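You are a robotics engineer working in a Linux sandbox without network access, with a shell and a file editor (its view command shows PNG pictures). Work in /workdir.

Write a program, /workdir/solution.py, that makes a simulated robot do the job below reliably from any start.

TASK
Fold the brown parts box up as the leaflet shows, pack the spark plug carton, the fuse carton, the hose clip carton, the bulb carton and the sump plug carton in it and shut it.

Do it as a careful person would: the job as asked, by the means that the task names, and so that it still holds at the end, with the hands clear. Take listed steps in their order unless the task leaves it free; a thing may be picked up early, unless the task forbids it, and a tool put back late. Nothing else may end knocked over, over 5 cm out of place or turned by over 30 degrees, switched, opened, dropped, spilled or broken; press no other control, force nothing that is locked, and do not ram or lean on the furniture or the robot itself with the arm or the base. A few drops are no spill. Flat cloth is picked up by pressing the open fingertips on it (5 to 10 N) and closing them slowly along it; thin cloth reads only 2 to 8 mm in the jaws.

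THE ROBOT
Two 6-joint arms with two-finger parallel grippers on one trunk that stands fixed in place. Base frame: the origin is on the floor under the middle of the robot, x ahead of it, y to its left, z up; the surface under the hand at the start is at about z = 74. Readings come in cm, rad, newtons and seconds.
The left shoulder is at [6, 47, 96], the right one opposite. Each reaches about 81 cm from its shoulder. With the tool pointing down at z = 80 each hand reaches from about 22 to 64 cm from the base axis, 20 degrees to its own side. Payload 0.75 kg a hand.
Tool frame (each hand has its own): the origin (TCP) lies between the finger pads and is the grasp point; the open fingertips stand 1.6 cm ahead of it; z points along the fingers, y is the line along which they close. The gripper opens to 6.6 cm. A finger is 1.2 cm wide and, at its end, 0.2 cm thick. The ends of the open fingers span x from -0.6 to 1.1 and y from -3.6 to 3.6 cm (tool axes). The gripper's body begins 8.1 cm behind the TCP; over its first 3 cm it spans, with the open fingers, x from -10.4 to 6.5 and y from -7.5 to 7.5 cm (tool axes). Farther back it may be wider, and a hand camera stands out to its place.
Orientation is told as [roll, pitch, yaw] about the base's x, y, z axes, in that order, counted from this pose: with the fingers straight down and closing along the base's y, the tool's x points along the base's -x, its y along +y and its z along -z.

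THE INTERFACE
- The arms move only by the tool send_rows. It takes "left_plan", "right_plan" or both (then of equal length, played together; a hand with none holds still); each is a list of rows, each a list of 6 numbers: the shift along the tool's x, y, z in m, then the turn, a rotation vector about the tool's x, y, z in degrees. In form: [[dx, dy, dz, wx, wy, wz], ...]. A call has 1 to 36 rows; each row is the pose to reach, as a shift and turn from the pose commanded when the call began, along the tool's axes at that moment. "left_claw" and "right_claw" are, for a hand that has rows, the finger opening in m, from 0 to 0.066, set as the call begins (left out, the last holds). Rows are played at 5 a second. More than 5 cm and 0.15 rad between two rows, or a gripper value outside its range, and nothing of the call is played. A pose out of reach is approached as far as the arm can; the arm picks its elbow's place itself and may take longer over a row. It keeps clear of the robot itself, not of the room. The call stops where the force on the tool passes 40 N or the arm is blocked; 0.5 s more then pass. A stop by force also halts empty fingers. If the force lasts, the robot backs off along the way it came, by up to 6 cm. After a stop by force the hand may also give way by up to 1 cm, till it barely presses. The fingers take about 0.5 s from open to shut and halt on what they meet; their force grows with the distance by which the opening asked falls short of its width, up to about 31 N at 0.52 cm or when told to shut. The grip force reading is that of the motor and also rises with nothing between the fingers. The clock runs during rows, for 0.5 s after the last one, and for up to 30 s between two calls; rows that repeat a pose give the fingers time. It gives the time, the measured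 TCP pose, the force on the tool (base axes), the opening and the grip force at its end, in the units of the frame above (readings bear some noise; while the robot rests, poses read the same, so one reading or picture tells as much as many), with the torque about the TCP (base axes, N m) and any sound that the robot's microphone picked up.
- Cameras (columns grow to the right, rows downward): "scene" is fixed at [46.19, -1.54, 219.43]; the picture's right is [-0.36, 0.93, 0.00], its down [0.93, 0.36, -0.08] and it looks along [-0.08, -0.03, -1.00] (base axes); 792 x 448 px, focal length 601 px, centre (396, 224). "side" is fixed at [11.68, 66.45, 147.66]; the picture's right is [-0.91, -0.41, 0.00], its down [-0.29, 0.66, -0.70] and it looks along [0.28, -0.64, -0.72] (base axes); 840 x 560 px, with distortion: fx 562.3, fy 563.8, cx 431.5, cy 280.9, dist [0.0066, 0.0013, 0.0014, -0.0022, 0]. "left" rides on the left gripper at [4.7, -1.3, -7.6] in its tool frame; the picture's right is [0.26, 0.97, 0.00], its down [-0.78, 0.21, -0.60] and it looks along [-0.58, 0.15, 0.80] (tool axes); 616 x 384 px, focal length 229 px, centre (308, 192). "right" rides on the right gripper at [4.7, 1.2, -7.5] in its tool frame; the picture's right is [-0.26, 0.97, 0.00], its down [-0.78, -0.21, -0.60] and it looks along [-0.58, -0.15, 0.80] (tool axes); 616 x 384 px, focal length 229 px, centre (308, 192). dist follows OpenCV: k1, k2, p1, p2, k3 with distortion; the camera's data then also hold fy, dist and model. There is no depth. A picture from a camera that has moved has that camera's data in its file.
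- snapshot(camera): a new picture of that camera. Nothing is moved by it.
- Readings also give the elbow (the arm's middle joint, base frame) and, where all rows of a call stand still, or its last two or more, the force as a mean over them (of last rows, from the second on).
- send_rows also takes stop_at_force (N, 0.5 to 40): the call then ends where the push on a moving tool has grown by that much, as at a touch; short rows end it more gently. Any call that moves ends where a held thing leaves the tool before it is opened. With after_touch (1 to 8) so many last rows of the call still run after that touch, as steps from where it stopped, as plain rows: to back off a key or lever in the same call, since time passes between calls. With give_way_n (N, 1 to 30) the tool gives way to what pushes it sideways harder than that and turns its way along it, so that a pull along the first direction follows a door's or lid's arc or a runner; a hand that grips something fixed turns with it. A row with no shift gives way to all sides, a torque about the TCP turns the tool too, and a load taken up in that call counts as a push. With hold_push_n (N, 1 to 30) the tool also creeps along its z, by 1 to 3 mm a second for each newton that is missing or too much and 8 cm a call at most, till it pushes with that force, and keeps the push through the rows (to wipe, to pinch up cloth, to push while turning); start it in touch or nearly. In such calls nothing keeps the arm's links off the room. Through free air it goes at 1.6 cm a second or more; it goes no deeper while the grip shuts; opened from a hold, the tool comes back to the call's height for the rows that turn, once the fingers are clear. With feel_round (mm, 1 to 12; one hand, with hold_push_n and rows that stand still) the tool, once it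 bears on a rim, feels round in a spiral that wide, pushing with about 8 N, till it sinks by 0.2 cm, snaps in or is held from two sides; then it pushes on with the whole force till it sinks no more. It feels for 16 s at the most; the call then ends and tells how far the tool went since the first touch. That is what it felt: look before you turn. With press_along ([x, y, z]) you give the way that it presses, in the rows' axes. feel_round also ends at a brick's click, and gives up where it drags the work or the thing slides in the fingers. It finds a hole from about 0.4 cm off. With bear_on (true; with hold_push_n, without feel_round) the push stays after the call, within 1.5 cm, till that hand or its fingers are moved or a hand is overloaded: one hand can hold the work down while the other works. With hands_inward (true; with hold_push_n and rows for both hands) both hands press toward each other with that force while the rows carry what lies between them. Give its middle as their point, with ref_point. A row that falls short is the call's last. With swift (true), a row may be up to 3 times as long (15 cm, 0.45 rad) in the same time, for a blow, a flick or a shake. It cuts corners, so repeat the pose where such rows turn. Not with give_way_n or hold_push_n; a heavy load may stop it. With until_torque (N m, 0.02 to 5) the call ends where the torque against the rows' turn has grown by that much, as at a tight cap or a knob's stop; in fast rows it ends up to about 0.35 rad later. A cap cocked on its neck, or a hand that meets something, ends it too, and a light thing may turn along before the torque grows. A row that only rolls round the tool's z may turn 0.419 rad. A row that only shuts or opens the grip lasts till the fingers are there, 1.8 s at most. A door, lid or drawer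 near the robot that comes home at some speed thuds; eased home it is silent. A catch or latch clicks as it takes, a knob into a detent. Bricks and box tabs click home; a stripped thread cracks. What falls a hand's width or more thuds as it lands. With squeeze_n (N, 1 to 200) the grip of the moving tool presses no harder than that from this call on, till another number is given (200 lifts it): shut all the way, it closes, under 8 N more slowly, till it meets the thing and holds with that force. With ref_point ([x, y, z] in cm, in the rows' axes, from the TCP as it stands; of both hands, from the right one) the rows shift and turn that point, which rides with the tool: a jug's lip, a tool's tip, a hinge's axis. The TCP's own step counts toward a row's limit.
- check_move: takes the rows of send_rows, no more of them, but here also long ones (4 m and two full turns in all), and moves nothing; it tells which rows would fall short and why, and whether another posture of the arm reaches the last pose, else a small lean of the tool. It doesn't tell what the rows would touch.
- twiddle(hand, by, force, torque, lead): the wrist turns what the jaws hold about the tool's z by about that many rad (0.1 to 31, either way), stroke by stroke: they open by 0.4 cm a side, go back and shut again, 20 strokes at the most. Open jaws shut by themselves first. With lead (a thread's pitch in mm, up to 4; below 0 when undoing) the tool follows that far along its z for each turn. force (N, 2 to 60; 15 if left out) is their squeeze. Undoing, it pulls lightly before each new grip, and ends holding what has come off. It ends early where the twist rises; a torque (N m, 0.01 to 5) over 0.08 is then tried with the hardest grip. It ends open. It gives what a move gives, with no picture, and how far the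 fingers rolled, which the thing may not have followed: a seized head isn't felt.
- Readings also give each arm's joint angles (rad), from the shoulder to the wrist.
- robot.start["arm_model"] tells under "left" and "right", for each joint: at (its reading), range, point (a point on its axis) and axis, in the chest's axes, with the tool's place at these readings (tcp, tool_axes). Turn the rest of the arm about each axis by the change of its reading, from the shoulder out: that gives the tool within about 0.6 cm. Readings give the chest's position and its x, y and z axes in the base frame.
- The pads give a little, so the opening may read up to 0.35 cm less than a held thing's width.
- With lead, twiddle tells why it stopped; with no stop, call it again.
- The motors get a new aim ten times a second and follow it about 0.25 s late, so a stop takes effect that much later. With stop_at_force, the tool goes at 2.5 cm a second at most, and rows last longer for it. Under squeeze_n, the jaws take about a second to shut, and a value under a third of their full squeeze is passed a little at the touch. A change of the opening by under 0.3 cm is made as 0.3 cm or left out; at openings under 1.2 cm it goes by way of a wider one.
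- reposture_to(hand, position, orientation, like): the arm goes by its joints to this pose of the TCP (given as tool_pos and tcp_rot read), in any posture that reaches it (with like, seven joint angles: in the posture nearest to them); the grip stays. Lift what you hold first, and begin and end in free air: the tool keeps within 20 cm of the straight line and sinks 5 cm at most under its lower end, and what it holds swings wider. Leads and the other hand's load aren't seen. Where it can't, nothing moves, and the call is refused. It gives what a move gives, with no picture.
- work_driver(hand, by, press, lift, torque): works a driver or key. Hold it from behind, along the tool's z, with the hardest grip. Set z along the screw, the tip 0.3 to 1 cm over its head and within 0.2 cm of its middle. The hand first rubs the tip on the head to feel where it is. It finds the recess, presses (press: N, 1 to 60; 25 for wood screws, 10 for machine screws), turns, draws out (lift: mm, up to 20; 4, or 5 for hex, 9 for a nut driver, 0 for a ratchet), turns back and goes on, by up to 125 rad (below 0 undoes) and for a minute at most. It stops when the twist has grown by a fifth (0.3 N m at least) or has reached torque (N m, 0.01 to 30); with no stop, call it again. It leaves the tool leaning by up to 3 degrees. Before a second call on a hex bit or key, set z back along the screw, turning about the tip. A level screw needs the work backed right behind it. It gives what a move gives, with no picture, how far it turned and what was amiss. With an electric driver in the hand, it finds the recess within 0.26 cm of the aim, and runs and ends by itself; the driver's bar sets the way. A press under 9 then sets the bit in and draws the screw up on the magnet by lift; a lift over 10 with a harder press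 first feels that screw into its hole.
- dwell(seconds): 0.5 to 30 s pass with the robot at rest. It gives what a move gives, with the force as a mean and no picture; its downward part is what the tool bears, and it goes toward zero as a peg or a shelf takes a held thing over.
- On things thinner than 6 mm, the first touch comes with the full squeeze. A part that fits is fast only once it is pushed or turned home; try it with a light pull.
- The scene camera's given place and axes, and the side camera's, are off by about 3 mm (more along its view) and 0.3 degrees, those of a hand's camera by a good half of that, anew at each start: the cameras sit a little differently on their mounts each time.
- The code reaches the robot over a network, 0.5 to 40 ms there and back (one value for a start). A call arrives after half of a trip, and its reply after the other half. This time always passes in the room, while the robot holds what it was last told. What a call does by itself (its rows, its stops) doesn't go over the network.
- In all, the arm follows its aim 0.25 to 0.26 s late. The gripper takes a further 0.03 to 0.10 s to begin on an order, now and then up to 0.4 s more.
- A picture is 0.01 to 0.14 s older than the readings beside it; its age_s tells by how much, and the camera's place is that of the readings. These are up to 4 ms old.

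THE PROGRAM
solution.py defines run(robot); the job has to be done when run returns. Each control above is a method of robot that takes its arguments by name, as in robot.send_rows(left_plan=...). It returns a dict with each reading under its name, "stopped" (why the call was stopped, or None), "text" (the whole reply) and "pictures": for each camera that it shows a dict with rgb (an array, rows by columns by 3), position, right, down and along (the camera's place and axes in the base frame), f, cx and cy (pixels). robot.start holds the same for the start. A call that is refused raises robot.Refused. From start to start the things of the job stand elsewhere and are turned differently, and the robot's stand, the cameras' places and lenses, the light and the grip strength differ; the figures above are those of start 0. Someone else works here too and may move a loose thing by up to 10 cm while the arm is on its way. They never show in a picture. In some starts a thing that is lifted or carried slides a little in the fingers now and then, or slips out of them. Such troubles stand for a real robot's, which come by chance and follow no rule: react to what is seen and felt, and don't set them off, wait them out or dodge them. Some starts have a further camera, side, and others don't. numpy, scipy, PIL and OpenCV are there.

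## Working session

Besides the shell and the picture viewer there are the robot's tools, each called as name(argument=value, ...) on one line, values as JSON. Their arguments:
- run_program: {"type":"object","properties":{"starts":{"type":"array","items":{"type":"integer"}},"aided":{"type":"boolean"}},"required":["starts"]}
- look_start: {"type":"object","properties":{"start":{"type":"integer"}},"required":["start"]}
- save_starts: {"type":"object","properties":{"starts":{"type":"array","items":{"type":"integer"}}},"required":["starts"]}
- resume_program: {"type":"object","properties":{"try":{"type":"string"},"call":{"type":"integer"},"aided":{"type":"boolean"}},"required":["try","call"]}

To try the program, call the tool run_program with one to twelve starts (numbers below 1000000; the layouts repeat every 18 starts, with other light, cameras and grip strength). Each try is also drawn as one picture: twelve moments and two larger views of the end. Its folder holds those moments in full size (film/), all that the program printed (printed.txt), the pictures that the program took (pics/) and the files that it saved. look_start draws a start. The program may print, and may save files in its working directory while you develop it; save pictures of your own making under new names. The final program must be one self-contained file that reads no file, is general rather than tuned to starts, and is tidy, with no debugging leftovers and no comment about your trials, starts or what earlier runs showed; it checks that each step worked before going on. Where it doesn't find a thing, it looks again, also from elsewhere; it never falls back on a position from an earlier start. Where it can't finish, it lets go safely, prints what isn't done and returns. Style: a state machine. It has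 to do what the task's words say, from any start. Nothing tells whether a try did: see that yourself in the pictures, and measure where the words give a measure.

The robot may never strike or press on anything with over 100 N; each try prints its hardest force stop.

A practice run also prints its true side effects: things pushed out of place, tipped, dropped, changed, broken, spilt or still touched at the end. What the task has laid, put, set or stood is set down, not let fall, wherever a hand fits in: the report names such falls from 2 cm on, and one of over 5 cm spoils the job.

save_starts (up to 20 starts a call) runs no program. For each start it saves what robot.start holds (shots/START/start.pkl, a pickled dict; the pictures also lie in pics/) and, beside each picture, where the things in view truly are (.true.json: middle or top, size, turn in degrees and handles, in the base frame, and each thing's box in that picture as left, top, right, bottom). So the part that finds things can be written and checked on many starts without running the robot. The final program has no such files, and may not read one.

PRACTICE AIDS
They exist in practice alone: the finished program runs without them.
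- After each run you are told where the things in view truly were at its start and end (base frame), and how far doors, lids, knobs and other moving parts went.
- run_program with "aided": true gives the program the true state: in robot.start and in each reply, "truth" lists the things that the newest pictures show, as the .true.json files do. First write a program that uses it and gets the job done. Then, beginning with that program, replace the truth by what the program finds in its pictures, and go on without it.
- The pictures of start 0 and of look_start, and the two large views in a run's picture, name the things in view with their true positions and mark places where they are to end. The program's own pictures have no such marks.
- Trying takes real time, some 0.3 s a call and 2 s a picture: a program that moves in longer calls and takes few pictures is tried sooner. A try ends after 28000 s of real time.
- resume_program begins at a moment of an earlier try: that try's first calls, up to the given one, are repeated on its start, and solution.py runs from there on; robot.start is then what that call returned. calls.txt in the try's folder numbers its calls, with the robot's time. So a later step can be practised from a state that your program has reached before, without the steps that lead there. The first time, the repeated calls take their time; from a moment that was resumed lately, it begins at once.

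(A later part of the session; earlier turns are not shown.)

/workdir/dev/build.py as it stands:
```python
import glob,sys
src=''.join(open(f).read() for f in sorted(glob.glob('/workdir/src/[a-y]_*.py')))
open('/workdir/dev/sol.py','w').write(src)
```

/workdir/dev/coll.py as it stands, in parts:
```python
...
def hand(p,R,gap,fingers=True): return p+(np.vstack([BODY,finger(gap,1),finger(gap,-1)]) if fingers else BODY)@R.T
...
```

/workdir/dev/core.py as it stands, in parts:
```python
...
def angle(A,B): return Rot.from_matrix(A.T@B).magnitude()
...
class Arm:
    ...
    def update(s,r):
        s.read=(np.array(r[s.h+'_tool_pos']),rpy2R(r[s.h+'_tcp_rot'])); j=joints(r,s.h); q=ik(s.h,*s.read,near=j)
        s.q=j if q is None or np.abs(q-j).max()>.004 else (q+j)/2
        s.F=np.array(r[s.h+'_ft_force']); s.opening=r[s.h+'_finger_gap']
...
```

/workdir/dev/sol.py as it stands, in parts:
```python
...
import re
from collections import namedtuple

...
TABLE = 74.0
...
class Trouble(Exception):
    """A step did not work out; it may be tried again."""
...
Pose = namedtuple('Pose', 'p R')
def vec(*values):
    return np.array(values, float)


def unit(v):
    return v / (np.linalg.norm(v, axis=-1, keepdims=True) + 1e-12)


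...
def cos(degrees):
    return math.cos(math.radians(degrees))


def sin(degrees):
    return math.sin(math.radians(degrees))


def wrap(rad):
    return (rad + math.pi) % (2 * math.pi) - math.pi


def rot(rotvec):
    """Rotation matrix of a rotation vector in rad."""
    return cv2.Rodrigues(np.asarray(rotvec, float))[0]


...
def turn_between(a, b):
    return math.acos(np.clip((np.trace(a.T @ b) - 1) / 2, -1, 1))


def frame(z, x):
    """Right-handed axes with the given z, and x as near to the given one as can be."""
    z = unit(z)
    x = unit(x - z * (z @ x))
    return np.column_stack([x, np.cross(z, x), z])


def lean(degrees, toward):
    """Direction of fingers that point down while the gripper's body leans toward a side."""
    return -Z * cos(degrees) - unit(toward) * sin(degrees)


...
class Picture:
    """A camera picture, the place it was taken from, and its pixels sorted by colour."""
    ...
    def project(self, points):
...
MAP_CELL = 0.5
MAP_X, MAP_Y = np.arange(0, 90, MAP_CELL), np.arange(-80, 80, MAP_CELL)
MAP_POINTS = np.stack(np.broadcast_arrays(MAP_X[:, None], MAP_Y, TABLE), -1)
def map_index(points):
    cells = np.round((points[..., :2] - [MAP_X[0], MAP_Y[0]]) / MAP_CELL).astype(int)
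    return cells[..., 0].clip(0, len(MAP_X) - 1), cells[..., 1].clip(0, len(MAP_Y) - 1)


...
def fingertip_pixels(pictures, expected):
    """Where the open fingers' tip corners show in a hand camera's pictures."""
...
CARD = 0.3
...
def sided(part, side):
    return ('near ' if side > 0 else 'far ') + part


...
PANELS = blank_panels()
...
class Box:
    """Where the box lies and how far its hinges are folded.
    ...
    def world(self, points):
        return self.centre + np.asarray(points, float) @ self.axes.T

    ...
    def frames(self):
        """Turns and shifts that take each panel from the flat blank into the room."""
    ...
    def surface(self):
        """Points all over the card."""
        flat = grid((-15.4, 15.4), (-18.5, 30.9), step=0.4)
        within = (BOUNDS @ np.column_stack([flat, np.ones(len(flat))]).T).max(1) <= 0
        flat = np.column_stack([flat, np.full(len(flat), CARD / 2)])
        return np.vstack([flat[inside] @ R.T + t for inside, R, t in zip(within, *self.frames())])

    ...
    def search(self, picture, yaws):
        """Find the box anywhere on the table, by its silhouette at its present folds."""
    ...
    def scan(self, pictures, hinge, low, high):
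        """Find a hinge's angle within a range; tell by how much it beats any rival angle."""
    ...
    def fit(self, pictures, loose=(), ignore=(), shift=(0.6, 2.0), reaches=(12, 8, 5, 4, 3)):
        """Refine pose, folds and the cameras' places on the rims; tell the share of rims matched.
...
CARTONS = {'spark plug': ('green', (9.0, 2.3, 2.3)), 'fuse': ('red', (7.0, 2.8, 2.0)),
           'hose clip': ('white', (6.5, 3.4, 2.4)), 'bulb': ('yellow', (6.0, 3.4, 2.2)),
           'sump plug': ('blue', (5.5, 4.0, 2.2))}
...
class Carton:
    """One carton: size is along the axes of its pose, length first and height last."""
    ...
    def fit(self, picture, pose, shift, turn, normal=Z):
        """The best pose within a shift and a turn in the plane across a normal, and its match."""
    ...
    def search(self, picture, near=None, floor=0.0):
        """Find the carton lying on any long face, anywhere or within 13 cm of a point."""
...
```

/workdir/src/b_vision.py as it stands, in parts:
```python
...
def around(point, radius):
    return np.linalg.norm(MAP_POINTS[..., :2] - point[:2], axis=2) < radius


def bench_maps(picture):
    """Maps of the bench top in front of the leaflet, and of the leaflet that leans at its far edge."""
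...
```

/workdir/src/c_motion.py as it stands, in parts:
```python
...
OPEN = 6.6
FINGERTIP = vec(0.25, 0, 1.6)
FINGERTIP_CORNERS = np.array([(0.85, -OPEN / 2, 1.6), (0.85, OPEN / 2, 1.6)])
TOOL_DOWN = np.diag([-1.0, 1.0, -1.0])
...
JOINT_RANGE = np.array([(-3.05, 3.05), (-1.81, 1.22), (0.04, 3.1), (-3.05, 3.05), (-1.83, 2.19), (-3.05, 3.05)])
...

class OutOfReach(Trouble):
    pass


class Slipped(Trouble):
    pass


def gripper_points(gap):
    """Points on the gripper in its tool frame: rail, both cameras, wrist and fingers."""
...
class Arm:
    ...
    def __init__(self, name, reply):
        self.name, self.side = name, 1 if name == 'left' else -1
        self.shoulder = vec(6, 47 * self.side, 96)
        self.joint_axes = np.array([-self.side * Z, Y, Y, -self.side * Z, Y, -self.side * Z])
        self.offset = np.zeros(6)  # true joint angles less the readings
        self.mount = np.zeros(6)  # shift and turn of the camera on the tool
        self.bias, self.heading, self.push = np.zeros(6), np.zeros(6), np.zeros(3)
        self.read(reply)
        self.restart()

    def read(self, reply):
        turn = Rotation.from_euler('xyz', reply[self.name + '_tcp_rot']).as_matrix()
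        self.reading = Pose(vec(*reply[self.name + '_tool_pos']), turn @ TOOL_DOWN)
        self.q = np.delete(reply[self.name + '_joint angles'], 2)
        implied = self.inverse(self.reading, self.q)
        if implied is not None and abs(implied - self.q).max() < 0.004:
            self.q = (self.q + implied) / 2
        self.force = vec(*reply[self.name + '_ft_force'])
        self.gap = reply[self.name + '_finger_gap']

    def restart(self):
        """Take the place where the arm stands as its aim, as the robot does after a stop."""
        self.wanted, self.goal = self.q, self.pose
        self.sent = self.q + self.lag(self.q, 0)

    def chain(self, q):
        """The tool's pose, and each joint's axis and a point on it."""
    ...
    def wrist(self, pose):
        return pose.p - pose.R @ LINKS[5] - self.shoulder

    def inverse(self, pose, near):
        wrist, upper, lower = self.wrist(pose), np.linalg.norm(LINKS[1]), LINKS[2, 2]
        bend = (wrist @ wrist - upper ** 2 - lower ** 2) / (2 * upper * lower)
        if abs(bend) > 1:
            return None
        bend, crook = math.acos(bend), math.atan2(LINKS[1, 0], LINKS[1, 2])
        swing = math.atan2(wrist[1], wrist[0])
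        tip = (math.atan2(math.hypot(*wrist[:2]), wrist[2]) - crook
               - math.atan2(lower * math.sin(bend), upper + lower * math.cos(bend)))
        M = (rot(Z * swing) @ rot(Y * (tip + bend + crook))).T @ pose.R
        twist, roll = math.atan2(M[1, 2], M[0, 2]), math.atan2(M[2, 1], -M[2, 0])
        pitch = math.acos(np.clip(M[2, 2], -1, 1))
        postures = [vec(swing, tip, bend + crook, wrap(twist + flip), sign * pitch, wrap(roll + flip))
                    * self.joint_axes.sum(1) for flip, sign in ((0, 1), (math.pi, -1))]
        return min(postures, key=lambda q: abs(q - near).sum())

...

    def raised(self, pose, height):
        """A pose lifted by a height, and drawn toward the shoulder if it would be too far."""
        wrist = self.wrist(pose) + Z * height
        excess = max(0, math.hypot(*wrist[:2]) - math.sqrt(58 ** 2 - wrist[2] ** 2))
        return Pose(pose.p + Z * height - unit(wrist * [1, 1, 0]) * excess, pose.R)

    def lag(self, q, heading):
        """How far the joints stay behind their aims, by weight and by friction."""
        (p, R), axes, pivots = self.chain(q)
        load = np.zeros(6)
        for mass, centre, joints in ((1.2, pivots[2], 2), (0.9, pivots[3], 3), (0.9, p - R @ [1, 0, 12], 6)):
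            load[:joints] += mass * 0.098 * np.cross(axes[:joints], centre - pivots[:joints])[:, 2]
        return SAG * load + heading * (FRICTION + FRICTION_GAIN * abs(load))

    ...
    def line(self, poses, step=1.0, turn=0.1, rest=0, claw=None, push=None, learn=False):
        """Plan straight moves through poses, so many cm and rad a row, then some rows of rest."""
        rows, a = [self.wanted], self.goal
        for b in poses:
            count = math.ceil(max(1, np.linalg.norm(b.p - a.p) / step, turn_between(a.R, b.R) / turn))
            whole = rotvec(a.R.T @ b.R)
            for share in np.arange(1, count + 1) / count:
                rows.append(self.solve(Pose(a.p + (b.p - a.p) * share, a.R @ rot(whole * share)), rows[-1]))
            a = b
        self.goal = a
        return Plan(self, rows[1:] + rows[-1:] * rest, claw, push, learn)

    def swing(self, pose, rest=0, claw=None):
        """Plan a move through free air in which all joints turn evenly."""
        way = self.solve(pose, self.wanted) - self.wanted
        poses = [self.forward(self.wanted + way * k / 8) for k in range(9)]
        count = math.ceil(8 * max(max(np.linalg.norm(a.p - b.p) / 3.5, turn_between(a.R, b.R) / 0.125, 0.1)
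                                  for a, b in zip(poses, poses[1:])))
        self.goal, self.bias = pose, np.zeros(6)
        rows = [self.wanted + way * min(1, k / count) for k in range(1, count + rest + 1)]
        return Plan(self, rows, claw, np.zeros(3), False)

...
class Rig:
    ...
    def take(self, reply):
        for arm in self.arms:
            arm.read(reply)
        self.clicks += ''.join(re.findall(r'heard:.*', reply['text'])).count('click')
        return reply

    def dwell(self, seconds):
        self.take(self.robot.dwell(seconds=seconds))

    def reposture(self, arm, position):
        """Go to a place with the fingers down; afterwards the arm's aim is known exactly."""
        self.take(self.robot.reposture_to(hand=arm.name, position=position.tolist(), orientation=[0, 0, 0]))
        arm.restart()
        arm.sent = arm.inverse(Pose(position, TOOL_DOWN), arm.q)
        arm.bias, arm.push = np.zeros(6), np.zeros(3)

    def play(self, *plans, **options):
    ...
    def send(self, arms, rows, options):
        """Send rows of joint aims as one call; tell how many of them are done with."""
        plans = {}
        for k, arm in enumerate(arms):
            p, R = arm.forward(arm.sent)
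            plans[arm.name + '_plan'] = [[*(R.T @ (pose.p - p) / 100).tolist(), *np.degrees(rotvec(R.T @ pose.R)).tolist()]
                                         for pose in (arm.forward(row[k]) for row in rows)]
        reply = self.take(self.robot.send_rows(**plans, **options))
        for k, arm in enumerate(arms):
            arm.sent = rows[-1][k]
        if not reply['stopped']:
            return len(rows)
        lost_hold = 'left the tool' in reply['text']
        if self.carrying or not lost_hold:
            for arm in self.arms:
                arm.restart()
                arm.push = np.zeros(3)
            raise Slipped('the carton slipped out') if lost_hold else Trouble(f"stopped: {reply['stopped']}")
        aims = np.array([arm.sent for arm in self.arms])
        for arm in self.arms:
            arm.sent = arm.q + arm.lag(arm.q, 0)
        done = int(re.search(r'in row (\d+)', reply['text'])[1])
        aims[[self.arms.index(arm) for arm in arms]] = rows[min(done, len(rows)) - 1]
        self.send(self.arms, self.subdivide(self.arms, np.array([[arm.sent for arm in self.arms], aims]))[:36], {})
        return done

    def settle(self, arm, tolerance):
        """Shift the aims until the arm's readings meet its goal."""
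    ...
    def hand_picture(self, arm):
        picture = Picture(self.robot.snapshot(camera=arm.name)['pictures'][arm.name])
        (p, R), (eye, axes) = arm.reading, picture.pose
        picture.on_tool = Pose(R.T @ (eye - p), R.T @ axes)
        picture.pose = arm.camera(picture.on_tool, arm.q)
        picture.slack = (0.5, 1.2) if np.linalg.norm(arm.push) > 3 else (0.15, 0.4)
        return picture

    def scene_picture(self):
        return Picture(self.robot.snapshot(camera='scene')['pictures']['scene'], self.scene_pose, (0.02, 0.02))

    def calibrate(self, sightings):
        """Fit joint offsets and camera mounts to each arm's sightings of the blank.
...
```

```bash
cd /workdir/src; python - <<'E'
s=open('c_motion.py').read()
a=s.index("        twist, roll = math.atan2"); b=s.index("    def raised(")
s=s[:a]+'''        return vec(swing, tip, bend + crook, math.atan2(M[1, 2], M[0, 2]), math.acos(np.clip(M[2, 2], -1, 1)),
                   math.atan2(M[2, 1], -M[2, 0])) * self.joint_axes.sum(1)

    def reaches(self, pose, margin=0.0):
        q = self.inverse(pose)
        return q is not None and (abs(q - self.offset - JOINT_RANGE.mean(1)) < np.ptp(JOINT_RANGE, 1) / 2 - margin).all()

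    def solve(self, pose):
        """Joint readings at which the tool truly has a pose."""
        if not self.reaches(pose):
            raise Trouble(f'the {self.name} arm cannot reach {np.round(pose.p).tolist()}')
        return self.inverse(pose) - self.offset

'''+s[b:]
s=s.replace("def inverse(self, pose, near):","def inverse(self, pose):").replace("self.inverse(self.reading, self.q)","self.inverse(self.reading)")
s=s.replace("rows, a = [self.wanted], self.goal","rows, a = [], self.goal").replace("rot(whole * share)), rows[-1]))","rot(whole * share))))").replace("rows[1:] + rows[-1:] * rest","rows + rows[-1:] * rest")
s=s.replace("self.solve(pose, self.wanted)","self.solve(pose)")
s=s.replace('''class OutOfReach(Trouble):
    pass


class Slipped(Trouble):
    pass


''','')
s=s.replace("""raise Slipped('the carton slipped out') if lost_hold else Trouble(f"stopped: {reply['stopped']}")""","""raise Trouble(reply['stopped'])""")
s=s.replace('''        self.take(self.robot.reposture_to(hand=arm.name, position=position.tolist(), orientation=[0, 0, 0]))
        arm.restart()
        arm.sent = arm.inverse(Pose(position, TOOL_DOWN), arm.q)
        arm.bias, arm.push = np.zeros(6), np.zeros(3)
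''','''        q = arm.inverse(Pose(position, TOOL_DOWN))
        self.take(self.robot.reposture_to(hand=arm.name, position=position.tolist(), orientation=[0, 0, 0],
                                          like=np.insert(q, 2, 0).tolist()))
        arm.restart()
        arm.sent = q
''')
s=s.replace("        self.sent = self.q + self.lag(self.q, 0)\n","        self.sent = self.q + self.lag(self.q, 0)\n        self.bias, self.heading, self.push = np.zeros(6), np.zeros(6), np.zeros(3)\n").replace("        self.bias, self.heading, self.push = np.zeros(6), np.zeros(6), np.zeros(3)\n        self.read(reply)","        self.read(reply)").replace("                arm.restart()\n                arm.push = np.zeros(3)\n","                arm.restart()\n")
s=s.replace('''    def scene_picture(self):
        return Picture(self.robot.snapshot(camera='scene')['pictures']['scene'], self.scene_pose, (0.02, 0.02))
''','''    def scene_picture(self):
        return Picture(self.robot.snapshot(camera='scene')['pictures']['scene'], self.scene_pose, (0.03, 0.03))
''')
open('c_motion.py','w').write(s)
E
cat > d_workplace.py <<'E'
# ---------------------------------------------------------------- moving about the bench

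NO_PUSH = np.zeros(3)
PLATFORM_EDGE, PLATFORM_TOP = 18.0, 83.3  # the robot's own deck overhangs the bench
FOLDING_PLACE, PACKING_PLACE = (40.3, 4.0), (35.5, 2.5)  # y counts toward the front arm's side
ROOM_FOR_BLANK = (((-17.5, 17.5), (-15.5, 27)), ((-12, 12), (-21, 33.5)))
ROOM_FOR_HANDS = (((-18, 18), (-22, 0)), ((-5, 15), (-33, 0)), ((-8, 13), (0, 42)))
# Offset from the blank's middle, lean away from the arm, lean across, and roll, for the left hand.
CALIBRATION_VIEWS = (((-3, 10, 15), 0.3, 0, 0), ((2, 8, 10), 0.5, 0.4, 70), ((-6, 6, 10), 0, -0.4, -70),
                     ((-3, 2, 10), 0.6, -0.3, -20), ((-2, 6, 9), 0.7, -0.6, 60), ((-4, 14, 11), 0, 0.3, 30))


class Workplace(Rig):
    """Knows where things are, and moves the hands in the box frame.

    The front arm is the one on the front wall's side, the rear arm the one on the lid's.
    """

    def __init__(self, robot):
        super().__init__(robot)
        self.box = self.bench = self.leaflet = None
        self.cartons = [Carton(name) for name in CARTONS]
        self.packed = []

    @property
    def front(self):
        return self.arms[self.box.mirror < 0]

    @property
    def rear(self):
        return self.arms[self.box.mirror > 0]

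    def tool(self, point, fingers, x=X, finger=None, gap=OPEN, depth=1.6):
        """The pose that brings to a point the middle between the fingers, or the finger on one side."""
        axes = self.box.axes
        R = frame(axes @ fingers, axes @ x)
        y = 0 if finger is None else gap / 2 * np.sign(R[:, 1] @ axes @ finger)
        return Pose(self.box.world(point) - R @ [FINGERTIP[0], y, depth], R)

    def plan(self, arm, poses, push=None, **how):
        return arm.line(poses, push=None if push is None else self.box.axes @ push, **how)

    def go(self, arm, poses, push=None, **how):
        self.play(self.plan(arm, poses, push, **how))

    def swing(self, arm, pose, **how):
        self.play(arm.swing(pose, **how))

    def rise(self, arm, height, **how):
        self.go(arm, [arm.raised(arm.goal, height)], step=2.5, **how)

    def draw_back(self, arm, distance, **how):
        self.go(arm, [Pose(arm.goal.p - arm.goal.R[:, 2] * distance, arm.goal.R)], step=2.5, **how)

    def relax(self, arm):
        self.go(arm, [arm.goal], NO_PUSH, rest=2)

    def reach(self, arm, pose, above, claw, tolerance=0.15):
        """Come down on a pose from above and settle there."""
        self.swing(arm, arm.raised(pose, above), claw=claw)
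        self.go(arm, [pose], step=2, rest=1, learn=True)
        self.settle(arm, tolerance)

    def pinch(self, arm, what):
        self.go(arm, [arm.goal], claw=0, rest=4)
        if not 0.08 < arm.gap < 0.6:
            raise Trouble(f'the fingers missed the {what}')

    def hold_down(self, arm, y, tilt=30):
        """Press on the middle line of the box with closed fingers, so that it stays put."""
        fingers = lean(tilt, -Y if arm is self.front else Y)
        self.reach(arm, self.tool((0, y, 1.5), fingers), 8, 0, 0.3)
        self.go(arm, [self.tool((0, y, 0.4), fingers)], step=0.3, rest=1)
        self.go(arm, [arm.goal], -22 * Z, rest=2)

    def let_go(self, arm, height=9):
        self.relax(arm)
        self.rise(arm, height)

    def stow(self, *arms):
        """Take hands out over the bench's ends, where they hide nothing."""
        for arm in arms:
            if arm.goal.p[2] < TABLE + 22:
                self.rise(arm, TABLE + 22 - arm.goal.p[2])
        self.play(*(arm.swing(Pose(vec(20, 66 * arm.side, 104), TOOL_DOWN), claw=OPEN) for arm in arms))

    # ---- seeing

    def overviews(self):
        """Pictures of the bench: from the fixed cameras, then from the hands, which must be stowed."""
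        yield self.scene_picture()
        if 'side' in self.robot.start['pictures']:
            yield Picture(self.robot.snapshot(camera='side')['pictures']['side'])
        for arm in self.arms:
            for x, y in ((32, 40), (50, 36), (38, 14)):
                pose = Pose(vec(x, y * arm.side, TABLE), frame(lean(20, arm.side * Y), -X))
                self.swing(arm, arm.raised(pose, 24), claw=OPEN, rest=2)
                yield self.hand_picture(arm)
            self.stow(arm)

    def find_blank(self):
        self.bench, self.leaflet = bench_maps(self.scene_picture())
        for picture in self.overviews():
            box = Box(vec(*FOLDING_PLACE, TABLE), math.pi)
            if box.search(picture, np.radians(np.arange(0, 360, 3))):
                self.box = Box(box.centre, box.yaw)
                if self.box.fit([picture], shift=(2, 4)) > 0.5:
                    return
        raise Trouble('the blank is not to be seen')

    def sight_blank(self, arm):
        """Locate the hand's camera against the blank from several poses, and its fingertips."""
        views, pictures = [], []
        for offset, away, across, roll in CALIBRATION_VIEWS:
            point = self.box.centre + vec(*offset) * [1, arm.side, 1]
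            out = unit((point - arm.shoulder) * [1, 1, 0])
            axes = frame(-Z + out * away + np.cross(Z, out) * across * arm.side,
                         rot(Z * math.radians(roll * arm.side)) @ -out)
            self.swing(arm, arm.raised(Pose(point, axes), 0), claw=OPEN, rest=2)
            picture = self.hand_picture(arm)
            pictures.append(picture)
            expected = picture.project(arm.pose.p + FINGERTIP_CORNERS @ arm.pose.R.T)
            picture.slack = (2, 8)
            if self.box.fit([picture], shift=(1e-3, 1e-3), reaches=(40, 30, 20, 12, 8, 5, 4, 3, 3)) > 0.45:
                views.append((arm.q, picture))
        self.stow(arm)
        if len(views) < 4:
            raise Trouble(f'the {arm.name} camera does not find the blank')
        return views, fingertip_pixels(pictures, expected)

    def calibrate_on_blank(self):
        shift, turn = self.calibrate([self.sight_blank(arm) for arm in self.arms])
        self.box.centre, self.box.yaw = rot(Z * turn) @ self.box.centre + shift, self.box.yaw + turn
        scene = self.scene_picture()
        scene.slack = (0.35, 0.3)
        if self.box.fit([scene], shift=(1e-3, 1e-3), reaches=(8, 6, 4, 3, 3)) < 0.5:
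            raise Trouble('the blank has been moved')
        self.scene_pose = scene.pose

    def find_cartons(self):
        """Locate every carton that is not packed yet; the hands must be stowed."""
        missing = [carton for carton in self.cartons if carton not in self.packed]
        for picture in self.overviews():
            missing = [carton for carton in missing if not carton.search(picture, self.bench)]
            if not missing:
                return self.stow_all()
        raise Trouble(f'the {missing[0].name} carton is not to be seen')

    def stow_all(self):
        out = [arm for arm in self.arms if abs(arm.goal.p[1]) < 60]
        if out:
            self.stow(*out)

    def look(self, ranges=None, viewer=None):
        """Update the box's pose, and the angles of the hinges named with the range each may be in.

        If an angle stays in doubt, the viewer, a free hand, looks again from higher up.
        """
        ranges, pictures = ranges or {}, []
        for again in (False, True):
            if again:
                self.rise(viewer, 7, claw=OPEN, rest=1)
            pictures += [self.hand_picture(arm) for arm in self.arms if abs(arm.goal.p[1]) < 45]
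            pictures.append(self.scene_picture())
            if self.box.fit(pictures, ignore=ranges) < 0.3:
                self.find_box_again(pictures, ranges)
            lead = min([self.box.scan(pictures, hinge, *span) for hinge, span in ranges.items()], default=99)
            self.box.fit(pictures, loose=ranges, reaches=(5, 4, 3))
            if lead > 5 or viewer is None:
                break
        return self.box.angle

    def find_box_again(self, pictures, ranges):
        for picture in pictures[::-1]:
            box = copy.deepcopy(self.box)
            if (box.search(picture, box.yaw + np.radians(np.arange(-45, 46, 3)))
                    and box.fit(pictures, ignore=ranges, shift=(2, 5)) > 0.3):
                self.box = box
                return
        raise Trouble('the box is not to be seen')

    # ---- shifting the box

    def placed(self, place, share=1.0):
        """A copy of the box that has come a share of the way to a place, square to the robot."""
        box = copy.deepcopy(self.box)
        box.centre = box.centre + share * (vec(place[0], place[1] * box.mirror, TABLE) - box.centre)
        box.yaw += share * wrap(math.pi * (box.mirror > 0) - box.yaw)
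        return box

    def is_at(self, place):
        goal = self.placed(place)
        miss = abs(goal.centre - self.box.centre)
        return miss[0] < 0.9 and miss[1] < 2 and abs(goal.yaw - self.box.yaw) < 0.05

    def drag_box(self, place):
        """Press a fingertip of each hand on the card and slide it to a place."""
        boxes = [self.placed(place, share) for share in np.linspace(0, 1, 13)]
        paths = {}
        for arm, point in ((self.front, (0, -1.5, 0.4)), (self.rear, (0, 18, 0.4))):
            points = [box.world(point) for box in boxes]
            out = unit((points[0] - arm.shoulder) * [1, 1, 0])
            far = max(np.linalg.norm((each - arm.shoulder)[:2]) for each in points)
            R = frame(lean(np.interp(far, (62, 69), (22, 42)), -out), -X)
            paths[arm] = [Pose(each - R @ FINGERTIP, R) for each in points]
        self.play(*(arm.swing(arm.raised(path[0], 10), claw=0) for arm, path in paths.items()))
        self.look()
        if np.linalg.norm(self.box.centre - boxes[0].centre) > 1.5:
            return
        self.play(*(arm.line([arm.raised(path[0], 1)], step=2, rest=1, learn=True) for arm, path in paths.items()))
        self.play(*(arm.line(path[:1], step=0.3, rest=2, push=-8 * Z) for arm, path in paths.items()))
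        self.play(*(arm.line(path[1:], step=2, rest=1, push=2 * unit(path[-1].p - path[-2].p) - 8 * Z)
                    for arm, path in paths.items()))
        self.box = boxes[-1]
        self.play(*(arm.line([arm.goal], rest=2, push=NO_PUSH) for arm in paths))
        self.play(*(arm.line([arm.raised(arm.goal, 11)], step=2.5) for arm in paths))
        self.look()

    def room_needed(self, place):
        """Map of where the blank slides on its way to a place, and where the hands come low there."""
        needed = np.zeros(MAP_POINTS.shape[:2], bool)
        for share in np.linspace(0, 1, 9):
            local = self.placed(place, share).local(MAP_POINTS)
            for (x0, x1), (y0, y1) in ROOM_FOR_BLANK + ROOM_FOR_HANDS * int(share):
                needed |= (local[..., 0] > x0) & (local[..., 0] < x1) & (local[..., 1] > y0) & (local[..., 1] < y1)
        return needed


E
cat > e_cartons.py <<'E'
# ---------------------------------------------------------------- handling the cartons

# Each carton's middle on the floor of the box, and the way its length lies. The rim of the floor
# stays free for the lid's wings and flap.
SLOTS = {'spark plug': (-3.9, -2.7, X), 'fuse': (4.8, -2.55, X), 'hose clip': (-5.0, 2.5, Y),
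         'bulb': (-0.15, 2.6, Y), 'sump plug': (5.0, 2.6, Y)}
HALF_TURN = np.diag([-1.0, -1.0, 1.0])
Transfer = namedtuple('Transfer', 'cost arm grip gap source target')


def combine(outer, inner):
    return Pose(outer.p + outer.R @ inner.p, outer.R @ inner.R)


def inverted(pose):
    return Pose(-pose.R.T @ pose.p, pose.R.T)


class CartonHandling(Workplace):
    """Picks cartons up and sets them down, on the bench or in the box."""

    def obstacles(self, carton):
        others = [each.points() for each in self.cartons if each is not carton]
        return cKDTree(np.vstack([self.box.surface()] + others))

    def crowding(self, arm, pose, gap, obstacles):
        """By how much the gripper comes too near to anything, at a pose and on the way down to it."""
        poses = [arm.raised(pose, height) for height in (3, 7)] + [pose]
        if not all(arm.reaches(each, 0.06) for each in poses):
            return math.inf
        shape = np.tile(gripper_points(gap), (len(poses), 1))
        points = np.vstack([each.p + gripper_points(gap) @ each.R.T for each in poses])
        (x, _, z), up = points.T, FINGERTIP[2] - shape[:, 2]
        on_leaflet = self.leaflet[map_index(points + X * (1.5 - 0.8 * (z - TABLE))[:, None])]
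        distance = np.min([obstacles.query(points, distance_upper_bound=2)[0],
                           np.hypot((x - PLATFORM_EDGE).clip(0), (z - PLATFORM_TOP).clip(0)) - 0.3,
                           np.linalg.norm((points - arm.shoulder)[:, :2], axis=1) - 11,
                           np.where(up > 2, z - TABLE - 0.6, 2), np.where(on_leaflet, -1, 2)], 0)
        return np.max(0.35 + 0.07 * up.clip(0, 10) - distance)

    def plan_transfer(self, carton, target, snug=0.1):
        """The best way to hold a carton so that it can be taken up and set down at a target."""
        obstacles, width, best = self.obstacles(carton), carton.size[1], Transfer(math.inf, *[None] * 5)

        def options(arm, pose, grip, gaps, limit):
            for each in (pose, Pose(pose.p, pose.R @ HALF_TURN)):
                tool = combine(each, grip)
                for gap in gaps:
                    crowding = self.crowding(arm, tool, gap, obstacles)
                    if crowding < limit:
                        strain = 0.15 * abs(arm.solve(tool)[5]) + max(0, np.linalg.norm(arm.wrist(tool)) - 56) / 3
                        yield 4 * max(crowding, 0) + strain + gaps[0] - gap, gap, each

        for pitch in (0, 15, -15, 30, -30):
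            R = rot(Y * math.radians(pitch)) @ TOOL_DOWN
            grip = Pose(Z * (carton.size[2] / 2 - 0.75) + R @ (0.8 * Z - FINGERTIP), R)
            for arm in self.arms:
                picks = list(options(arm, carton.pose, grip, (min(width + 2.2, OPEN), width + 1.2), 0.1))
                places = picks and list(options(arm, target, grip, (width + 0.5,), snug))
                if places:
                    pick, place = (min(each, key=lambda option: option[0]) for each in (picks, places))
                    cost = abs(pitch) / 25 + pick[0] + place[0]
                    if cost < best.cost:
                        best = Transfer(cost, arm, grip, pick[1], pick[2], place[2])
        return best if best.arm else None

    def travel(self, arm, pose, above, claw=None):
        """Go to some height above a pose, over whatever part of the box stands in between."""
        card, start = self.box.surface(), arm.goal
        way = np.linspace(start.p[:2], pose.p[:2], 20)
        beneath = card[cKDTree(way).query(card[:, :2])[0] < 8, 2]
        level = beneath.max(initial=TABLE + 2.5) + 4.5
        if start.p[2] < level:
            self.rise(arm, level - start.p[2])
        self.swing(arm, arm.raised(pose, max(above, level - pose.p[2])), claw=claw)
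        self.go(arm, [arm.raised(pose, above)], step=2, rest=2, learn=True)

    def spot(self, arm, carton):
        """Locate a carton with a hand's camera near where it should be; tell how far off it was."""
        picture, expected = self.hand_picture(arm), carton.pose.p
        pose, match = carton.fit(picture, carton.pose, 1.5, 20)
        if match > 0.55:
            carton.pose = pose
        elif not (carton.search(picture, self.bench & around(expected, 13))
                  or carton.search(self.scene_picture(), self.bench)):
            raise Trouble(f'the {carton.name} carton is not where it was')
        return np.linalg.norm(carton.pose.p - expected)

    def transfer(self, carton, plan):
        """Carry a carton as planned. False if it turns out to lie elsewhere, and is left alone."""
        arm, width = plan.arm, carton.size[1]
        self.stow_all(but=arm)
        carton.pose = plan.source
        self.travel(arm, combine(carton.pose, plan.grip), 7, plan.gap)
        if self.spot(arm, carton) > 1.2 or turn_between(carton.pose.R, plan.source.R) > 0.35:
            return False
        pick = combine(carton.pose, plan.grip)
        self.go(arm, [arm.raised(pick, 2.6)], step=2, rest=1, learn=True)
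        self.settle(arm, 0.15)
        self.go(arm, [pick], step=0.7, rest=1)
        self.go(arm, [pick], claw=0, rest=4)
        if abs(arm.gap - width + 0.15) > 0.45:
            self.rise(arm, 7, claw=plan.gap)
            return False
        held = combine(inverted(arm.pose), carton.pose)
        self.carrying = True
        self.travel(arm, combine(plan.target, plan.grip), 7)
        if arm.gap < width - 0.7:
            raise Trouble(f'the {carton.name} carton slipped out')
        self.set_down(carton, plan, held)
        return True

    def set_down(self, carton, plan, held):
        """Lower a held carton onto its target, allowing for how it now sits in the fingers."""
        arm, R = plan.arm, plan.target.R @ plan.grip.R
        held.p[1] = 0
        seen, match = carton.fit(self.hand_picture(arm), combine(arm.pose, held), 1.5, 15, arm.pose.R[:, 1])
        if match > 0.3:
            held = combine(inverted(arm.pose), seen)
        place = Pose(plan.target.p - R @ held.p - 0.05 * Z, R)
        self.go(arm, [arm.raised(place, 2.8)], step=1.5, rest=1, learn=True)
        self.settle(arm, 0.12)
        self.go(arm, [place], step=0.5, rest=2)
        self.carrying = False
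        self.go(arm, [place], claw=carton.size[1] + 0.6, rest=3)
        self.go(arm, [arm.raised(place, 2.5)], step=0.8)
        self.rise(arm, 6, rest=1)
        carton.pose = plan.target
        self.spot(arm, carton)

    def free_spots(self, carton, keep_free):
        """Poses on the bench with room for a carton and for fingers round it, nearest first."""
        taken = keep_free | ~self.bench | (MAP_X < PLATFORM_EDGE + 5)[:, None]
        for other in self.cartons:
            if other is not carton:
                taken |= around(other.pose.p, other.size[0] / 2 + 2)
        room = cv2.distanceTransform((~taken).astype(np.uint8), cv2.DIST_L2, 5) * MAP_CELL
        spots = MAP_POINTS[::4, ::4][room[::4, ::4] > carton.size[0] / 2 + 1]
        stretch = np.min([np.linalg.norm((spots - arm.shoulder)[:, :2], axis=1) for arm in self.arms], 0)
        spots = spots[stretch < 52]
        return spots[np.argsort(np.linalg.norm(spots - carton.pose.p, axis=1))] + Z * carton.size[2] / 2

    def set_aside(self, carton, keep_free):
        """Move a carton to a free spot, or slide it toward one if the fingers can't get round it."""
        spots = self.free_spots(carton, keep_free)
        if not len(spots):
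            raise Trouble(f'there is no room for the {carton.name} carton')
        for spot in spots[:9:2]:
            for axes in (carton.pose.R, np.eye(3)):
                plan = self.plan_transfer(carton, Pose(spot, axes))
                if plan:
                    return self.transfer(carton, plan)
        return self.slide(carton)

    def slide(self, carton):
        """Press a fingertip on a carton and draw it some way into the open."""
        arm = min(self.arms, key=lambda each: np.linalg.norm(each.shoulder - carton.pose.p))
        obstacles, top = self.obstacles(carton), carton.pose.p + Z * carton.size[2] / 2
        ways = [rot(Z * bearing) @ X for bearing in np.radians(np.arange(0, 360, 30))]

        def openness(shift):
            there = Pose(carton.pose.p + shift, carton.pose.R)
            points = carton.points(there)
            if not self.bench[map_index(points)].all():
                return -math.inf
            return min(obstacles.query(carton.points(Pose(carton.pose.p + shift / 3, there.R)))[0].min() * 3,
                       obstacles.query(points)[0].min(), points[:, 0].min() - PLATFORM_EDGE - 3,
                       (66 - np.linalg.norm((there.p - arm.shoulder)[:2])) / 2)

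        shift = max((8 * way for way in ways), key=openness)
        for tilt in (10, 25, 40, 50):
            for toward, side in ((way, side) for way in ways for side in (1, -1)):
                R = frame(lean(tilt, toward), side * np.cross(Z, toward))
                press, end = (Pose(point - R @ FINGERTIP, R) for point in (top, top + shift))
                if max(self.crowding(arm, pose, 0, obstacles) for pose in (press, end)) < 0.1:
                    return self.draw_along(arm, carton, press, shift)
        raise Trouble(f'the {carton.name} carton is out of reach')

    def draw_along(self, arm, carton, press, shift):
        self.stow_all(but=arm)
        self.travel(arm, press, 7, 0)
        before = carton.pose.p
        if self.spot(arm, carton) < 1.2:
            press = Pose(press.p + carton.pose.p - before, press.R)
            self.reach(arm, arm.raised(press, 1), 2, 0)
            self.go(arm, [press], step=0.3)
            self.play(arm.line([press], rest=2, push=-5 * Z))
            self.play(arm.line([Pose(press.p + shift, press.R)], step=0.7, rest=1, push=unit(shift) - 5 * Z))
            self.let_go(arm, 7)
            carton.pose = Pose(carton.pose.p + shift, carton.pose.R)
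            self.spot(arm, carton)

    def clear_room(self, place):
        """Set aside the cartons that are in the way of the box at a place, or on its way there."""
        needed = self.room_needed(place)
        keep_free = needed | self.room_needed(PACKING_PLACE)
        for _ in range(3 * len(self.cartons)):
            in_the_way = [carton for carton in self.cartons
                          if carton not in self.packed and needed[map_index(carton.points())].any()]
            if not in_the_way:
                return
            self.set_aside(in_the_way[0], keep_free)
        raise Trouble('cartons are still in the way')

    def bring_box_to(self, place):
        for _ in range(4):
            self.clear_room(place)
            if self.is_at(place):
                return
            self.drag_box(place)
        raise Trouble('the box does not slide to its place')

    def lies_inside(self, carton):
        local = self.box.local(carton.points())
        return abs(local[:, 0]).max() < 9.2 and -5.2 < local[:, 1].min() and local[:, 1].max() < 6.9

    def pack(self, carton):
        x, y, along = SLOTS[carton.name]
        for _ in range(5):
            slot = Pose(self.box.world((x, y, CARD + carton.size[2] / 2)), frame(Z, self.box.axes @ along))
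            plan = self.plan_transfer(carton, slot, snug=0.7)
            if plan is None:
                self.set_aside(carton, self.room_needed(PACKING_PLACE))
            elif self.transfer(carton, plan):
                self.look()
                if self.lies_inside(carton):
                    return self.packed.append(carton)
        raise Trouble(f'the {carton.name} carton does not go into the box')


E
python - <<'E'
s=open('/workdir/src/d_workplace.py').read()
s=s.replace('''    def stow_all(self):
        out = [arm for arm in self.arms if abs(arm.goal.p[1]) < 60]
''','''    def stow_all(self, but=None):
        out = [arm for arm in self.arms if arm is not but and abs(arm.goal.p[1]) < 62]
''')
open('/workdir/src/d_workplace.py','w').write(s)
E
cat > f_folding.py <<'E'
# ---------------------------------------------------------------- folding

# A flat panel as a fingertip meets it: a point on its hinge, the way out to its edge and how far
# that is, the tool's x, the opening and the tool's lean, and the push that makes the edge stick.
Edge = namedtuple('Edge', 'root out length x gap tilt push')
FRONT_CHAIN = ('front', 'top', 'inner')
FINGER_UNDER = 0.55  # height at which a fingertip slides under a lifted edge


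def bearing(degrees):
    """Direction across the box, from the lid's way up and over toward the front."""
    return vec(0, cos(degrees), sin(degrees))


class Folding(CartonHandling):
    """The folds. Card springs back, so each one is bent well past square and held for a while."""

    SET_TIME = 9

    def edge_tip(self, edge, radius, height, tilt=None, aside=0):
        """The pose with the outer fingertip at a distance from the hinge and at a height."""
        fingers = -unit(Z + edge.out * math.tan(math.radians(tilt or edge.tilt)) + Y * math.tan(math.radians(aside)))
        return self.tool(edge.root + edge.out * radius + Z * height + Y * aside / 11, fingers, edge.x, edge.out, edge.gap)

    def pry(self, arm, edge, lift, push, curl=0.0):
        """Start a flat panel by friction: push a fingertip against its cut edge and rise with it.

        Gives the edge with its root at the height at which the fingertip met the table.
        """
        holder = self.rear if arm is self.front else self.front
        length, out = edge.length, edge.out
        self.reach(arm, self.edge_tip(edge, length + 0.9, 1.2), 7, edge.gap)
        self.go(arm, [self.edge_tip(edge, length + 0.7, -0.25)], -2 * Z, step=0.5, rest=2)
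        edge = edge._replace(root=edge.root + Z * (arm.pose.p[2] - arm.goal.p[2] - 0.25))
        self.go(arm, [self.edge_tip(edge, length + 0.1, -0.1)], -3 * out - 2 * Z, step=0.3, rest=1)

        def press(poses, angle, force, upward, **how):
            force = -(out * cos(angle) + Z * sin(angle)) * force + (Z * cos(angle) - out * sin(angle)) * upward
            self.play(self.plan(arm, poses, force, **how),
                      self.plan(holder, [holder.goal], -force * [0.6, 0.6, 0] - 27 * Z))

        def on_arc(angle, loose=0.0):
            radius = length * cos(curl * angle / 2)
            return self.edge_tip(edge, radius * cos(angle) + loose, radius * sin(angle))

        press([self.edge_tip(edge, length, -0.1)], 0, push, -2, rest=2)
        for start, end, step in ((0, 10, 0.16), (10, 22, 0.16), (22, lift, 0.4)):
            press([on_arc((start + end) / 2), on_arc(end)], 0.8 * end, push * (1 - start / 90), 2,
                  step=step, rest=3 * (end == lift))
        press([on_arc(lift, 0.3)], 0, 0, 0, rest=1)
        self.go(arm, [self.edge_tip(edge, length + 1, length * sin(lift))], step=1.5)
        return edge

    def start_panel(self, arm, edge, hinges, lift, gap_needed, curl=0.0):
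        """Pry until the panel's edge stays clear of the table by a gap, harder each time."""
        for extra in (0, 2, 3.5):
            felt = self.pry(arm, edge, lift, edge.push + extra, curl)
            self.look({hinge: (0, 45) for hinge in hinges}, arm)
            R, t = self.box.frames()
            last = list(PANELS).index(hinges[-1])
            if (R[last] @ (edge.root + edge.out * edge.length) + t[last])[2] > TABLE + gap_needed:
                return felt
        raise Trouble(f'the {hinges[-1]} does not come up')

    # ---- sides and ears

    def ear_grip(self, side, angle, back=0.0):
        """The grip on a front ear's root that stays the same while its side is raised to an angle."""
        fingers = lean(38, -Y)
        bend = math.degrees(math.atan(cos(angle) * cos(38) / sin(38)))
        up, inward = vec(side * cos(angle), 0, sin(angle)), vec(-side * sin(angle), 0, cos(angle))
        along, face = -Y * cos(bend) + inward * sin(bend), inward * cos(bend) + Y * sin(bend)
        point = vec(side * 10.17, -7.09, CARD / 2) + 3.7 * up + 1.6 * along - fingers * back
        return self.tool(point, fingers, np.cross(fingers, face), depth=1.2)

    def raise_side(self, side):
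        """Lift the front ear, take hold of it and carry the side up by it."""
        arm, ear = self.front, sided('front ear', side)
        edge = Edge(vec(side * 12.6, -7.09, 0), -Y, 5.99, X, 4.6, 12, 6)
        ground = self.start_panel(arm, edge, [ear], 46, 0.9).root[2]

        def under(y, height):
            return self.tool((side * 13.87, y, ground + height), lean(38, -Y), X, -Y, 4.6)

        self.go(arm, [under(-15, 3), under(-14.2, FINGER_UNDER)], claw=4.6, step=1.5, rest=1, learn=True)
        self.go(arm, [under(-12, FINGER_UNDER - 0.1), under(-10.9, FINGER_UNDER)], step=0.5)
        self.go(arm, [self.ear_grip(side, 0, 1.3)], claw=1.6, step=0.4, rest=1)
        self.go(arm, [self.ear_grip(side, 0)], step=0.4, rest=1)
        self.pinch(arm, ear)
        for start, end, force in ((0, 15, 3), (15, 35, 4.5), (35, 60, 4.5), (60, 85, 3), (85, 108, 1)):
            way = unit(self.box.axes.T @ (self.ear_grip(side, end + 1).p - self.ear_grip(side, end - 1).p))
            self.go(arm, [self.ear_grip(side, angle) for angle in np.linspace(start, end, 5)[1:]], force * way, step=0.5)
        self.dwell(4)
        self.relax(arm)
        self.go(arm, [self.ear_grip(side, 90)], claw=OPEN, rest=1)

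    def crease_side(self, side, top):
        """With the open fingers astride a raised side, press it over to an angle with the outer one."""
        arm, x = self.front, self.box.axes.T @ self.ear_grip(side, 90).R[:, 0]

        def outside(angle):
            point = (side * (10.17 + 3.9 * cos(angle) + 0.15 * sin(angle)), -2.5, 0.3 + 3.9 * sin(angle) - 0.15 * cos(angle))
            return self.tool(point, lean(38, -Y), x, side * X)

        self.go(arm, [self.tool((side * 13.8, -2.5, 3.4), lean(38, -Y), x, side * X)], claw=OPEN)
        for start, end, force in ((75, 90, 2), (90, 125, 3), (125, top, 10)):
            self.go(arm, [outside(angle) for angle in np.linspace(start, end, 4)[1:]],
                    force * vec(-side * sin(end), 0, cos(end)), step=0.5, rest=1)
        self.dwell(self.SET_TIME)
        self.go(arm, [outside(top - 10)], NO_PUSH)
        self.go(arm, [outside(angle) for angle in np.arange(top - 20, 65, -10)])
        self.rise(arm, 8)
        self.look({sided('side', side): (0, 120), sided('front ear', side): (-35, 55)}, arm)

    def turn_front_ear(self, side, top):
        """Grip an upright ear from above and swing it in about its hinge."""
        arm, ear = self.front, sided('front ear', side)
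        wall = self.box.angle[sided('side', side)]

        def grip(angle):
            along = vec(-side * sin(angle), -cos(angle), 0)
            return self.tool(vec(side * (10.17 + 4 * cos(wall)), -7.09, 3.2) + 4.7 * along, -Z, -side * along)

        first = self.box.angle[ear]
        self.reach(arm, grip(first), 6, 5.5 if first < 50 else 3, 0.2)
        self.pinch(arm, ear)
        self.go(arm, [grip(angle) for angle in (*np.arange(first + 10, top, 10), top)], step=0.8, turn=0.11, rest=1)
        self.dwell(self.SET_TIME)
        self.go(arm, [grip(angle) for angle in (*np.arange(top - 10, 90, -10), 88)], step=0.8, turn=0.11, rest=1)
        self.go(arm, [arm.goal], claw=2, rest=2)
        self.rise(arm, 7)
        self.look({ear: (0, 130)}, arm)

    def sweep_back_ear(self, side, top):
        """Push a back ear round with the closed fingers."""
        arm = self.rear

        def behind(angle, clear=0.0):
            along, inward = vec(-side * sin(angle), cos(angle), 0), vec(-side * cos(angle), -sin(angle), 0)
            point = vec(side * 10.17, 7.09, 2.1) + 4.6 * along - inward * (0.7 + clear)
            return self.tool(point, lean(35, Y - 0.4 * side * X))

        first = self.box.angle[sided('back ear', side)] - 25
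        self.reach(arm, behind(first - 5, 1.3), 7, 0, 0.4)
        self.go(arm, [behind(angle) for angle in (*np.arange(first, top, 15), top)],
                vec(-side * cos(top), -sin(top), 0), rest=1)
        self.dwell(self.SET_TIME)
        self.go(arm, [behind(angle) for angle in np.arange(top - 10, 55, -15)], NO_PUSH)
        self.rise(arm, 8)
        self.look({sided('back ear', side): (0, 130)}, arm)

    # ---- the rolled front wall

    @staticmethod
    def on_inner_wall(folds, along, off=0.0, x=5.6):
        """A point on the inner wall, given the angles of front wall, wall top and inner wall."""
        front, top, inner = 180 - np.cumsum(folds)
        return (vec(x, -7.42, CARD / 2) + 5.3 * bearing(front) + 0.68 * bearing(top)
                + along * bearing(inner) + off * bearing(inner + 90))

    def inner_grip(self, folds, back=0.0):
        return self.tool(self.on_inner_wall(folds, 2.9 + back), lean(90 - sum(folds), -Y), depth=1.2)

    def inner_grips(self, start, end, count=3):
        return [self.inner_grip(folds) for folds in np.linspace(start, end, count + 1)[1:]]

    def raise_front(self):
        """Lift the inner wall's edge, take hold of it, stand the front wall up and crease the inner wall."""
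        arm = self.front
        edge = Edge(vec(0, -7.42, 0), -Y, 11.15, X, 4.6, 12, 6)
        ground = self.start_panel(arm, edge, ['front', 'inner'], 36, 0.9, curl=0.85).root[2]

        def under(point):
            return self.tool(point, lean(45, -Y), X, -Y, 4.6)

        self.swing(arm, under((5.6, -20.5, 4)), claw=4.6)
        self.go(arm, [under((5.6, -19.5, ground + FINGER_UNDER))], rest=1, learn=True)
        self.go(arm, [under((5.6, -17.6, ground + FINGER_UNDER - 0.1)), under(self.on_inner_wall((14, 5, 5), 3.7, 0.3))],
                1.5 * Y, step=0.5)
        taken, upright, bent, over, rest = (32, 7, 6), (87, 6, 5), (55, 8, 35), (27, 10, 83), (42, 6, 47)
        self.go(arm, [self.inner_grip(taken, 1.2)], claw=1.6, step=0.5, rest=1)
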